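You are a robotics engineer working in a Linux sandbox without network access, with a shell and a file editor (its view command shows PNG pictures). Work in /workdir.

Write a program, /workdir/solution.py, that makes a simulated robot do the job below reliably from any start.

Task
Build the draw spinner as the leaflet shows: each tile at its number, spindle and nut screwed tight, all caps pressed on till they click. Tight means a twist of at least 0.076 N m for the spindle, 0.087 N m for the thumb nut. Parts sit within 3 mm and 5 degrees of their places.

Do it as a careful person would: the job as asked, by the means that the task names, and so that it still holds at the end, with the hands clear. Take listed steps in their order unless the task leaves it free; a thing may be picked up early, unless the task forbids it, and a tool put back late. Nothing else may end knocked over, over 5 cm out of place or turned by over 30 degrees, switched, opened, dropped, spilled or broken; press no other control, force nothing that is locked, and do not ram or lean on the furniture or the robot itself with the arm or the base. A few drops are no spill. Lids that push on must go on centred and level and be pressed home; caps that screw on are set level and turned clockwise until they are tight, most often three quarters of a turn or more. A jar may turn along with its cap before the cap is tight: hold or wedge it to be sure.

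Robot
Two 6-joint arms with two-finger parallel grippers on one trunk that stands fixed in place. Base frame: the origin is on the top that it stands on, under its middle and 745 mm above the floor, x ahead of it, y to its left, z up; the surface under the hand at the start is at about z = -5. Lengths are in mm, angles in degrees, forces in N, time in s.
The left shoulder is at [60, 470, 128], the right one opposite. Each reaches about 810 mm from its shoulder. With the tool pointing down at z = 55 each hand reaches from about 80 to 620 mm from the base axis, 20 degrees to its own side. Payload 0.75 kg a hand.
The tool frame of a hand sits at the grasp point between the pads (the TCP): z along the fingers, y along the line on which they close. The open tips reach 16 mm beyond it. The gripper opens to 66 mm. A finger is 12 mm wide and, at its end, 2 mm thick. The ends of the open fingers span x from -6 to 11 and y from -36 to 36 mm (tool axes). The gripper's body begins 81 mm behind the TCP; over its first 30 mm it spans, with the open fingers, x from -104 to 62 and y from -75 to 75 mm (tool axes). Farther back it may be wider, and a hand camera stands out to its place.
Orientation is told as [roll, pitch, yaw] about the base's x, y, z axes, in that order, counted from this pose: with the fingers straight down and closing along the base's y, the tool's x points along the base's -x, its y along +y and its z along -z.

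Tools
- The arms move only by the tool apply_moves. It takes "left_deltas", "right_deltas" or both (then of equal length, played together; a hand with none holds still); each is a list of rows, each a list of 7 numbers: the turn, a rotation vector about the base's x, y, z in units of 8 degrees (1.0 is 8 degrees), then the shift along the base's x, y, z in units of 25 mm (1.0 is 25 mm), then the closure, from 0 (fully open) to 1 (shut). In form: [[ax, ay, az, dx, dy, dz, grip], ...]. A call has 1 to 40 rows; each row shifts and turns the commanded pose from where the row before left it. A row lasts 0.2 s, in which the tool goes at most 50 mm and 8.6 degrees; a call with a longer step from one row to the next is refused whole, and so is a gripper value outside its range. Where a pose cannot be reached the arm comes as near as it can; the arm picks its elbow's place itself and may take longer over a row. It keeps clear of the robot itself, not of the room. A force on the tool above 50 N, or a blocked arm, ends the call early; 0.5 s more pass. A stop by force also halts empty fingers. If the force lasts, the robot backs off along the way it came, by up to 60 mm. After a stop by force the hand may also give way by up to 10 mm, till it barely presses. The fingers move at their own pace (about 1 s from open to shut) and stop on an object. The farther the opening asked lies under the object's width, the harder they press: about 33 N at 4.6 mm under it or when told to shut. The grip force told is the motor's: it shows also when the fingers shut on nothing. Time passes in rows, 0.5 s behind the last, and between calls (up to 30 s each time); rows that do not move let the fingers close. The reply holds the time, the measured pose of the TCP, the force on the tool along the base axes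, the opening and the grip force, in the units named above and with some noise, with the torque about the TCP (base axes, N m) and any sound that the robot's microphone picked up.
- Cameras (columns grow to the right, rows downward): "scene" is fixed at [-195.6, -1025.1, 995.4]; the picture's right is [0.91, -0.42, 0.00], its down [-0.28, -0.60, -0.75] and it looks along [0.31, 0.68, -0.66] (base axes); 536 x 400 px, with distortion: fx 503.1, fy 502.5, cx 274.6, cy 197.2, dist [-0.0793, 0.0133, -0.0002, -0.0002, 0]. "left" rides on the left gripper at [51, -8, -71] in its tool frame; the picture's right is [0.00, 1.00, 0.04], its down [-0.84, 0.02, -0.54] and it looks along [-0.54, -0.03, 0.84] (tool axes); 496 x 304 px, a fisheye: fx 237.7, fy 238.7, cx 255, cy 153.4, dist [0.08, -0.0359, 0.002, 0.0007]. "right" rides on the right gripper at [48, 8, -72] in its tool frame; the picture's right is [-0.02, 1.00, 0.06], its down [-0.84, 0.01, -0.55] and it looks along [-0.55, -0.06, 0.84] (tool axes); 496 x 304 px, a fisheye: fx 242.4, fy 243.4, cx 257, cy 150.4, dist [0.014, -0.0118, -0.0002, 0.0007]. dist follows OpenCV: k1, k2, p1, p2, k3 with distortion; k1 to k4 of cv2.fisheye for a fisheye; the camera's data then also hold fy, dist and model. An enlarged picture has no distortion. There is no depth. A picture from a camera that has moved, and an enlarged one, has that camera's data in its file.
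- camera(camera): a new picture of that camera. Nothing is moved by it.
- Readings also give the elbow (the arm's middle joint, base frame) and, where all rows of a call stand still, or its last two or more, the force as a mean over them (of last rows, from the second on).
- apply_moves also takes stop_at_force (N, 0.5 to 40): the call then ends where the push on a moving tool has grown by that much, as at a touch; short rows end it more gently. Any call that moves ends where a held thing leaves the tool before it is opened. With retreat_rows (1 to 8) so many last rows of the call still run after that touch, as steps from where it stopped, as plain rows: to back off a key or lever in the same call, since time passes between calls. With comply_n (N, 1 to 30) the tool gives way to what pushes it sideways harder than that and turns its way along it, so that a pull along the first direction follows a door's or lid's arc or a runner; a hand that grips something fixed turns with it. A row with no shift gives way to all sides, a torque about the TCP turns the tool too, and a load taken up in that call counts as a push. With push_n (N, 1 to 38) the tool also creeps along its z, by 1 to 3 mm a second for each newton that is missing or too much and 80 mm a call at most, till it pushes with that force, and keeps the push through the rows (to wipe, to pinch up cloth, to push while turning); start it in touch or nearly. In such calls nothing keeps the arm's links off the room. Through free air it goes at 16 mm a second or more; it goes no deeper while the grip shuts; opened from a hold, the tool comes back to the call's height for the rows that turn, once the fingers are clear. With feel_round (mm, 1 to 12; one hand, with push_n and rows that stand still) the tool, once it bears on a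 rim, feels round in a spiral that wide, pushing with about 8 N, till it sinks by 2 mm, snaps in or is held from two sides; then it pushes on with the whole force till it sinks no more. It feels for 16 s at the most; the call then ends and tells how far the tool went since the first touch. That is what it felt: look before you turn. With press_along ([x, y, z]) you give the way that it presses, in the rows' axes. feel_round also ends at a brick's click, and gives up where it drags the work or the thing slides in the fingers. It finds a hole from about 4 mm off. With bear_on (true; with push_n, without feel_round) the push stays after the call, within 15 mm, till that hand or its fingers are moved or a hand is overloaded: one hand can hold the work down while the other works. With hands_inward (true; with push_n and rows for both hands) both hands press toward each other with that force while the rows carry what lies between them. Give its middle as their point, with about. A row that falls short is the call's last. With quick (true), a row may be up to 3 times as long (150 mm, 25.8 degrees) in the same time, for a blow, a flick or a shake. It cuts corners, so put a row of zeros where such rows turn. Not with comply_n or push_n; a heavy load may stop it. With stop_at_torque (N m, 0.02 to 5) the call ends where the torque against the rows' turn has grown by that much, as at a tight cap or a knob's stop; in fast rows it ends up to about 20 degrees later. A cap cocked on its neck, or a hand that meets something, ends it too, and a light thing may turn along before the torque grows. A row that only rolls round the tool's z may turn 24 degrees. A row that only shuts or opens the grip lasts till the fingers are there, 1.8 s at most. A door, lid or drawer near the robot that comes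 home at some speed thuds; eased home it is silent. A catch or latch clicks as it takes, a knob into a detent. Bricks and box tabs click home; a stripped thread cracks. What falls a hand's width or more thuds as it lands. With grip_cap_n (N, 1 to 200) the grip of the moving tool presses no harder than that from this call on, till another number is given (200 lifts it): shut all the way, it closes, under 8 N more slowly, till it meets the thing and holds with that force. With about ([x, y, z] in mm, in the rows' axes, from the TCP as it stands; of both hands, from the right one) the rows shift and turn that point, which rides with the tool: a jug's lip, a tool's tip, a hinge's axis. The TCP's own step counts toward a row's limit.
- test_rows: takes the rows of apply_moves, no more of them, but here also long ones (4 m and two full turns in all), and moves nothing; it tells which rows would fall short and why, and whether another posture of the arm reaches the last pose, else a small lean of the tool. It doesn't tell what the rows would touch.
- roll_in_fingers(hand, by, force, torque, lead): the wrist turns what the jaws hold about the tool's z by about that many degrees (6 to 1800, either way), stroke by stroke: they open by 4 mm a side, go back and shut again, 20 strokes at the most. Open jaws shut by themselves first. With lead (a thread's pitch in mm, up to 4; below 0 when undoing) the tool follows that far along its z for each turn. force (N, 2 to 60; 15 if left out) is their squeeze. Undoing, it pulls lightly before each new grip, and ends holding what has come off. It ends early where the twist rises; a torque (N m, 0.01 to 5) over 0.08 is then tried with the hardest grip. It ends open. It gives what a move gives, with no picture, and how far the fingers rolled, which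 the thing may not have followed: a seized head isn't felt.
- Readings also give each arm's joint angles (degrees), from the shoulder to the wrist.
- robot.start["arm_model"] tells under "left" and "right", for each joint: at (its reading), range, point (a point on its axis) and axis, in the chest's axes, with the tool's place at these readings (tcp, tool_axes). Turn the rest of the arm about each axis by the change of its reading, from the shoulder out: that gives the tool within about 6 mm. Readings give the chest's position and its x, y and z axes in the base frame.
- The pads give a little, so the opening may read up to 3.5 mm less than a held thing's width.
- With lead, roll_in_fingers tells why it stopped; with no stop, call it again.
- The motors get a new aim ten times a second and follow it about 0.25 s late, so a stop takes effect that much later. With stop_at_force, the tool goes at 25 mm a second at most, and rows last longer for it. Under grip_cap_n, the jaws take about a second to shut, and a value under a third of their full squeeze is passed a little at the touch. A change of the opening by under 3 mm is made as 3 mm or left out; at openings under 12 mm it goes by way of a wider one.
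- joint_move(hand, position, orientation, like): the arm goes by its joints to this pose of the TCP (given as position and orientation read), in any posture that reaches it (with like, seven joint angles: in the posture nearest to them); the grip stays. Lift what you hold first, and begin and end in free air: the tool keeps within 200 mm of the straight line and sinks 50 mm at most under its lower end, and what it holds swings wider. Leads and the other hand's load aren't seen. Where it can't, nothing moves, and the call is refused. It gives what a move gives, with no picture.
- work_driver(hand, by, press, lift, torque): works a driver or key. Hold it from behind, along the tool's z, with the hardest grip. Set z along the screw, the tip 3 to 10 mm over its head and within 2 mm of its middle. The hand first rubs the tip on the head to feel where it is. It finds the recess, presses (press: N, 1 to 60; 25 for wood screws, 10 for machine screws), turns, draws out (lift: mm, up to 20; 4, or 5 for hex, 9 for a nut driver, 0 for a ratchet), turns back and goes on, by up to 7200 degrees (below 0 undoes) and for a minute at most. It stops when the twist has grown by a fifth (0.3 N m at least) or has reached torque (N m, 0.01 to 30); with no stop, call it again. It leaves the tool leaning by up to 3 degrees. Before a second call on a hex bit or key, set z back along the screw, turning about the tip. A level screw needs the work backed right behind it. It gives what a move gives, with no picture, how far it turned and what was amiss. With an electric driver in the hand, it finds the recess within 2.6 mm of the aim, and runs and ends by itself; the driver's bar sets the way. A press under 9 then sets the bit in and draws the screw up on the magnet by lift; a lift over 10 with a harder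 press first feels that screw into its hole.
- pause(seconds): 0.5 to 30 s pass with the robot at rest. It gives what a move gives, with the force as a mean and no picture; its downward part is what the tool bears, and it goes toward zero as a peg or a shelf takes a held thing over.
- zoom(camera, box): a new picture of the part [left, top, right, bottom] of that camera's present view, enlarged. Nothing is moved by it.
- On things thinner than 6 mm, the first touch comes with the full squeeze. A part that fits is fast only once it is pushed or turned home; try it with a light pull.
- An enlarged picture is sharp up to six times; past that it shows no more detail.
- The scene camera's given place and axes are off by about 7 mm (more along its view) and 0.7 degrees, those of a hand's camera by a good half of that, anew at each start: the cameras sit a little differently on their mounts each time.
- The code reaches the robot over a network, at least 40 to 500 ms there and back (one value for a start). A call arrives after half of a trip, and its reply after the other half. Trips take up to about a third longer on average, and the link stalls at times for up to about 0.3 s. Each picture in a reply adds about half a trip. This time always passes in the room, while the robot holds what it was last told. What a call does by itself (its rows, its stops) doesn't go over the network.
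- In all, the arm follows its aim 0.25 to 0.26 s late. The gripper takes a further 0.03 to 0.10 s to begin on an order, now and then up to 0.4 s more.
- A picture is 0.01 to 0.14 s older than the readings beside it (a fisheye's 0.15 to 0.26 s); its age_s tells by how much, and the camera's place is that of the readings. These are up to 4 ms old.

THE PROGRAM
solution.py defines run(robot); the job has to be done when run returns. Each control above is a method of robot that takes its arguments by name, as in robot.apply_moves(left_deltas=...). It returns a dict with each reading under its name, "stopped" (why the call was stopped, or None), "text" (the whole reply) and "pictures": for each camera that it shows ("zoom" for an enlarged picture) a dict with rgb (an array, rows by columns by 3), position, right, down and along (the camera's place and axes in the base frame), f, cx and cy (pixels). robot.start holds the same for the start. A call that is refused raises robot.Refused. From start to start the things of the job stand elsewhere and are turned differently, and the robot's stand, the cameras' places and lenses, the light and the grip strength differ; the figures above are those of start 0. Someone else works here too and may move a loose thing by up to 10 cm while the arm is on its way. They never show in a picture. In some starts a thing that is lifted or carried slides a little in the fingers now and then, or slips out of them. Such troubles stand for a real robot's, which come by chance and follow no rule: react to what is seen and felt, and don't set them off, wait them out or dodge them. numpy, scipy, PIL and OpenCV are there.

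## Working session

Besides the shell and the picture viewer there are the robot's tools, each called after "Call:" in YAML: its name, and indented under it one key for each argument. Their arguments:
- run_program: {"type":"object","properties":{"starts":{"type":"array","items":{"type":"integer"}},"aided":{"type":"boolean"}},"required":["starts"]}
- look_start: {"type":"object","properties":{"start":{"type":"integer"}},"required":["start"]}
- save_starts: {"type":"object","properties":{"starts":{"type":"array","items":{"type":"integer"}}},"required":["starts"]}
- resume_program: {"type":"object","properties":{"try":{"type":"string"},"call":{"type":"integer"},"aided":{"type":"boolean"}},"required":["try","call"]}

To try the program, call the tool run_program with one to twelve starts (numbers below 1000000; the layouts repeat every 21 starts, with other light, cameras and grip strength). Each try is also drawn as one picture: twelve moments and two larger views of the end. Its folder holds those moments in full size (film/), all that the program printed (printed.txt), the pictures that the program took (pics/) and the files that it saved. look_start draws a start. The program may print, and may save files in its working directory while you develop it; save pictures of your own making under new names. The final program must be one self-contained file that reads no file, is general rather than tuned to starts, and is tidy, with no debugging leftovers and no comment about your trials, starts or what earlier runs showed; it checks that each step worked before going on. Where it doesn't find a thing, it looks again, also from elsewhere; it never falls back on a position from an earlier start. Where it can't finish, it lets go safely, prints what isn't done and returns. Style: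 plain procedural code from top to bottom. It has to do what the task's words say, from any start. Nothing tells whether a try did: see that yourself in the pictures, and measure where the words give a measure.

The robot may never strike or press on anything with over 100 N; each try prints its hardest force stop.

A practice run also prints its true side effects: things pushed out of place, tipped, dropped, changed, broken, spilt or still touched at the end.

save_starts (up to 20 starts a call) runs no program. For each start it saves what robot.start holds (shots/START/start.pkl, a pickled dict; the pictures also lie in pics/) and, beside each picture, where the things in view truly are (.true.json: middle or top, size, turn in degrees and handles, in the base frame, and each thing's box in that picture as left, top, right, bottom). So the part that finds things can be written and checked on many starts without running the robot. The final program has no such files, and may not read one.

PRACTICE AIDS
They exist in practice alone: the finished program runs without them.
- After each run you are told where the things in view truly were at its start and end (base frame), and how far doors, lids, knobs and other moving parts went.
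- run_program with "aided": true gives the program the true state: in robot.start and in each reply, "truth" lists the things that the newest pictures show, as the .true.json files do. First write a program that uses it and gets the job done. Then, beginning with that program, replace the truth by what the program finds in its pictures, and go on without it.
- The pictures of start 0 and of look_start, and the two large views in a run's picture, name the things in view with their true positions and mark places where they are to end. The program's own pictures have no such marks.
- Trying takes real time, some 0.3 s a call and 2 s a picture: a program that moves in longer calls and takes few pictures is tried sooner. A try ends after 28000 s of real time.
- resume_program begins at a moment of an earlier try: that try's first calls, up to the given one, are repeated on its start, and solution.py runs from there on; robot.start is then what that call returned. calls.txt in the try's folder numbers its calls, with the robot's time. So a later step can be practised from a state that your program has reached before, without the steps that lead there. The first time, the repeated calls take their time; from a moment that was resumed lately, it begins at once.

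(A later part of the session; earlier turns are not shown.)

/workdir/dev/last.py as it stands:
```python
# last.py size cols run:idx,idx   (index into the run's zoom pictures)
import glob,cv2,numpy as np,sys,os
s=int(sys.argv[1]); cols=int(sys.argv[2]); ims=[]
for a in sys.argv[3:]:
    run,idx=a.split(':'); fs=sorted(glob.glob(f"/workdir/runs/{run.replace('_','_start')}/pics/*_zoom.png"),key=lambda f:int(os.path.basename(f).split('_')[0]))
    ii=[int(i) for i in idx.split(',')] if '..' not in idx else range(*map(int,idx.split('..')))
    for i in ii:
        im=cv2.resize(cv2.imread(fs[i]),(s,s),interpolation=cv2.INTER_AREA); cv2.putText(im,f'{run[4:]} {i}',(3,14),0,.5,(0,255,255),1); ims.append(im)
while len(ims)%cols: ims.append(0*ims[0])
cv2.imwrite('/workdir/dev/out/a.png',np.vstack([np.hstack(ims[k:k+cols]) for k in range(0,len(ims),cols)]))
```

View /workdir/dev/out/a1.png

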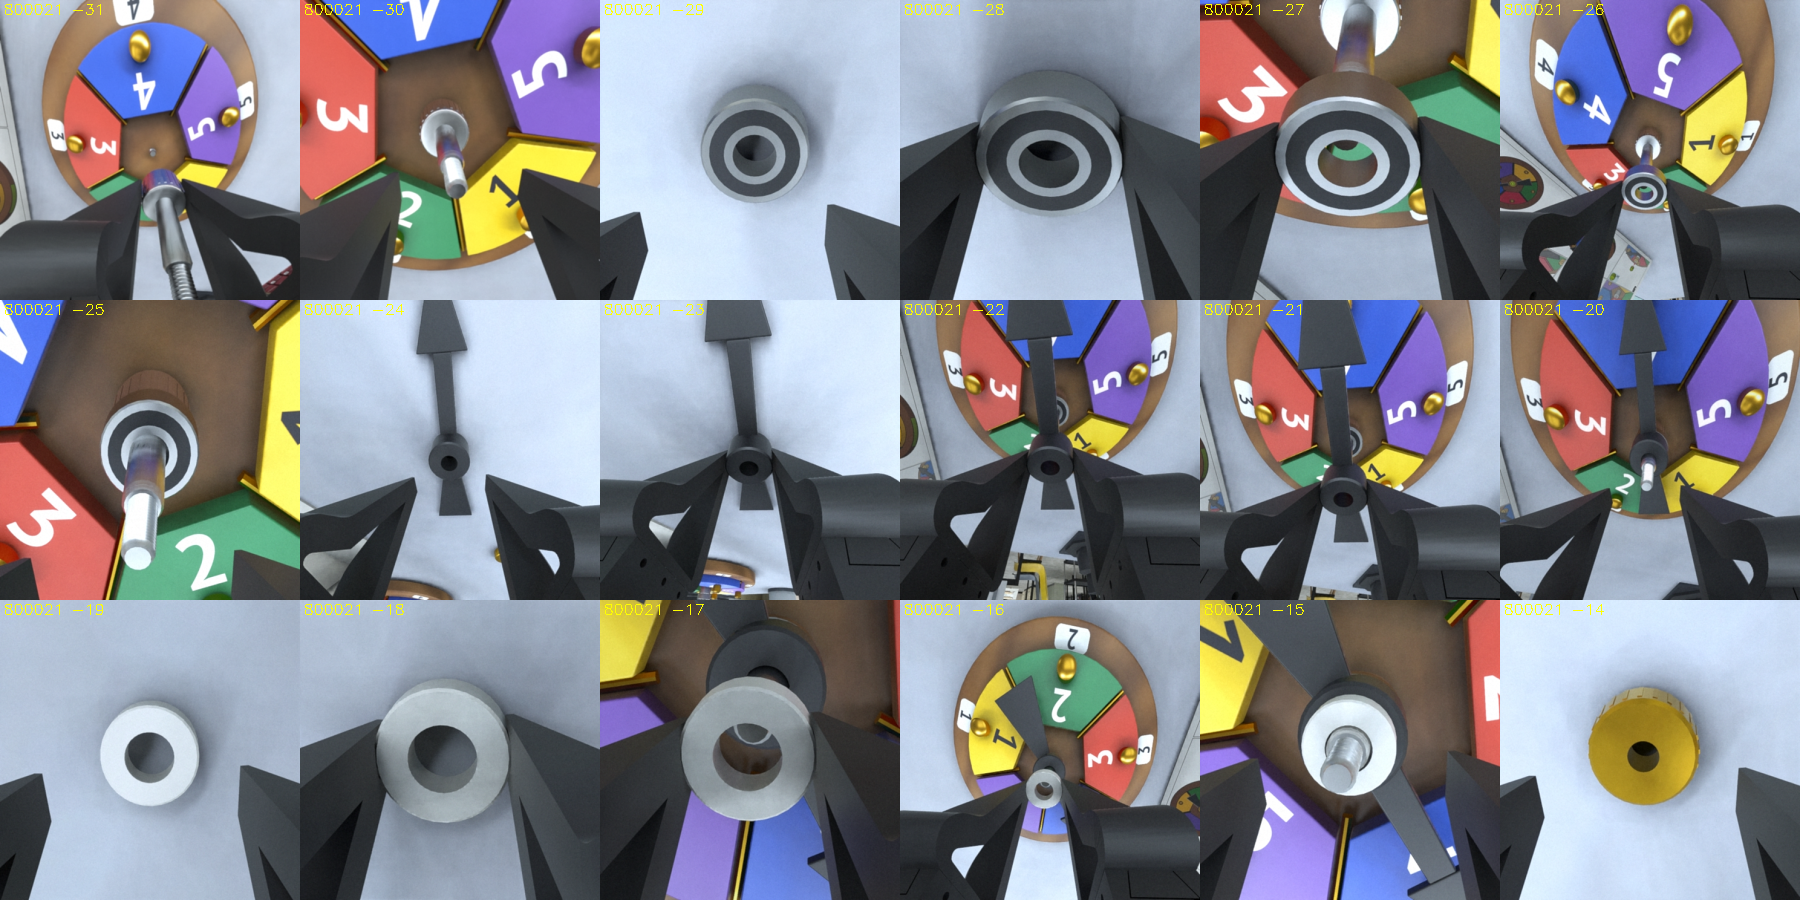

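```bash
cd /workdir && python3 - <<'E'
import glob,os
fs=sorted(glob.glob('runs/052_start800019/pics/*_zoom.png'),key=lambda f:int(os.path.basename(f).split('_')[0]))
i=[k for k,f in enumerate(fs) if int(os.path.basename(f).split('_')[0])>=668][0]
print(i)
os.system(f'python3 dev/last.py 260 7 052_800019:{i}..{i+21} && cp dev/out/a.png dev/out/a3.png')
os.system(f'python3 dev/last.py 260 7 052_800016:-34..-6 && cp dev/out/a.png dev/out/a2.png')
E
cmp solution.py runs/052_start800023/solution.py && echo "same as tried"; grep -nE "open\(|truth|pickle|imwrite|imread|savez|TODO|debug" solution.py; sed -n 1,40p solution.py
```

```text
116
same as tried
"""Builds the draw spinner: tiles, stud caps, spindle, bearing, arrow, spacer, thumb nut, end cap.

The hands' cameras are calibrated on the fingers, and the arms on the spinner's base. Then the parts
are found by their outlines and mounted in the leaflet's order. Each step is checked by sight, by
force or by sound, and is taken up again if a part has been moved or has slipped.

Lengths are in mm, angles in degrees, forces in N. A pose is a 4 x 4 matrix. A part's frame lies in
the middle of its underside, on the axis of its hole. The base's frame lies in the middle of its
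top face, with x toward the number 1.
"""
import functools
import itertools

import cv2
import numpy as np
from scipy import ndimage
from scipy.optimize import least_squares
from scipy.spatial import ConvexHull, cKDTree


# ---------------------------------------------------------------- the arms

HANDS = ("left", "right")
SIDE = {"left": 1, "right": -1}
UPPER_ARM, FOREARM, HAND_LENGTH = 305.9, 300.0, 199.75
FULL_OPENING = 66.0
TIPS = np.array([3.9, 0.0, 16.1])                       # midway between the fingertips, tool frame
PLAY = np.array([0.27, 0.57, 0.52, 0.16, 0.15, 0.38])   # lag at which each joint breaks loose
STIFFNESS = np.array([0.9, 4.3, 3.9, 0.2, 0.65, 0.18])  # N m for each degree of lag
LIMITS = np.array([[-170, 8.5, 5, -170, 6, -172], [170, 175, 164, 170, 125, 172]])
DOWN = np.diag([-1.0, 1.0, -1.0])
LINK_TO_TOOL = np.array([[0, 0, 1.0], [0, 1, 0], [-1, 0, 0]])

now = {}                                # the newest readings
arms = {hand: {} for hand in HANDS}     # calibration and motor aim of each arm
sounds = []                             # all that the microphone has picked up
table = {}                              # what has been seen on the table


class Trouble(Exception):
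```

View /workdir/dev/out/a2.png

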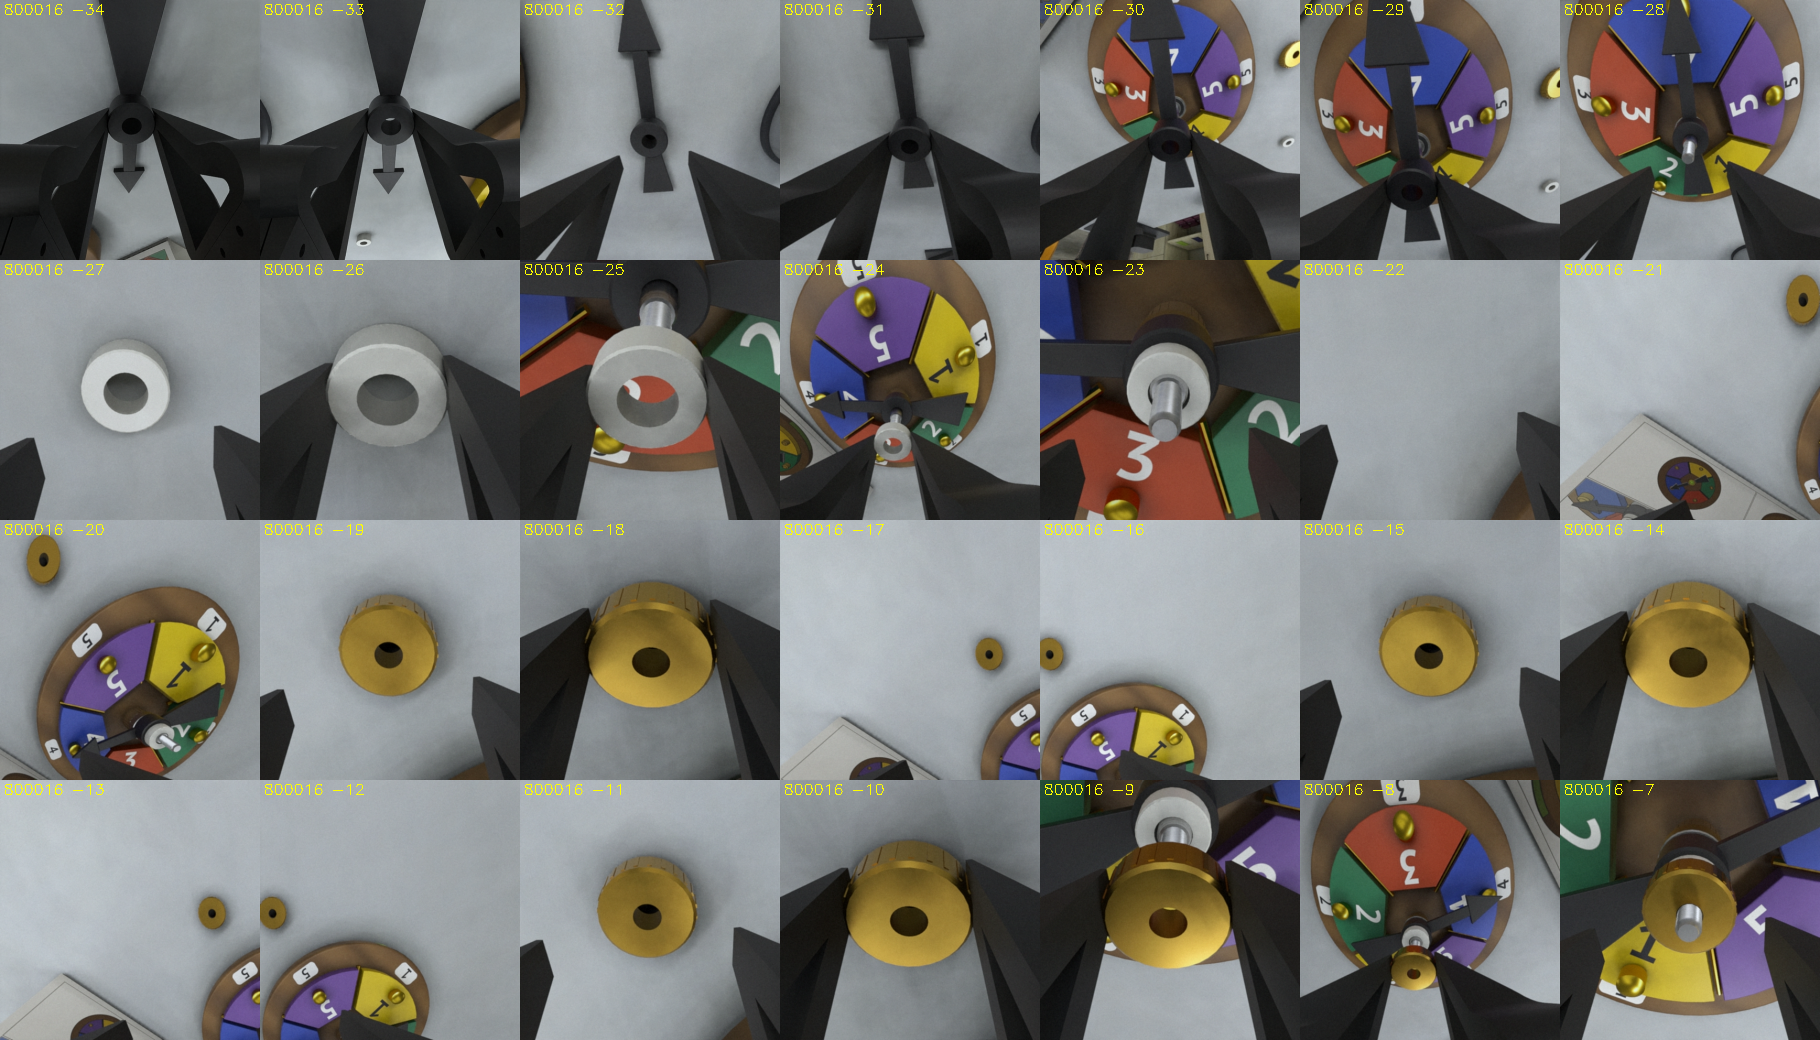

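View /workdir/dev/out/a3.png

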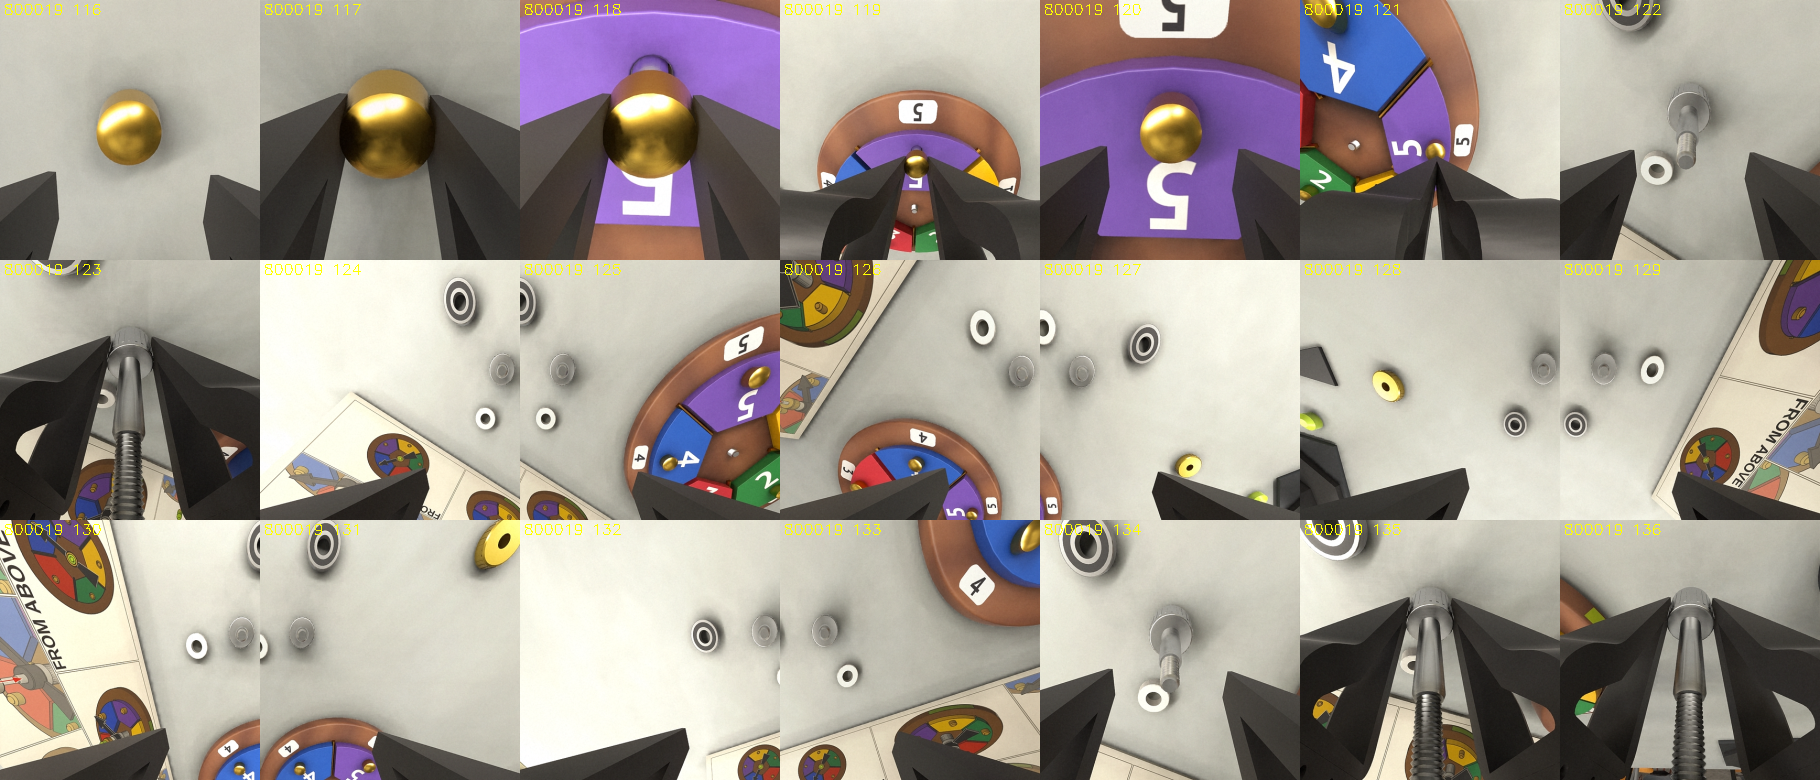

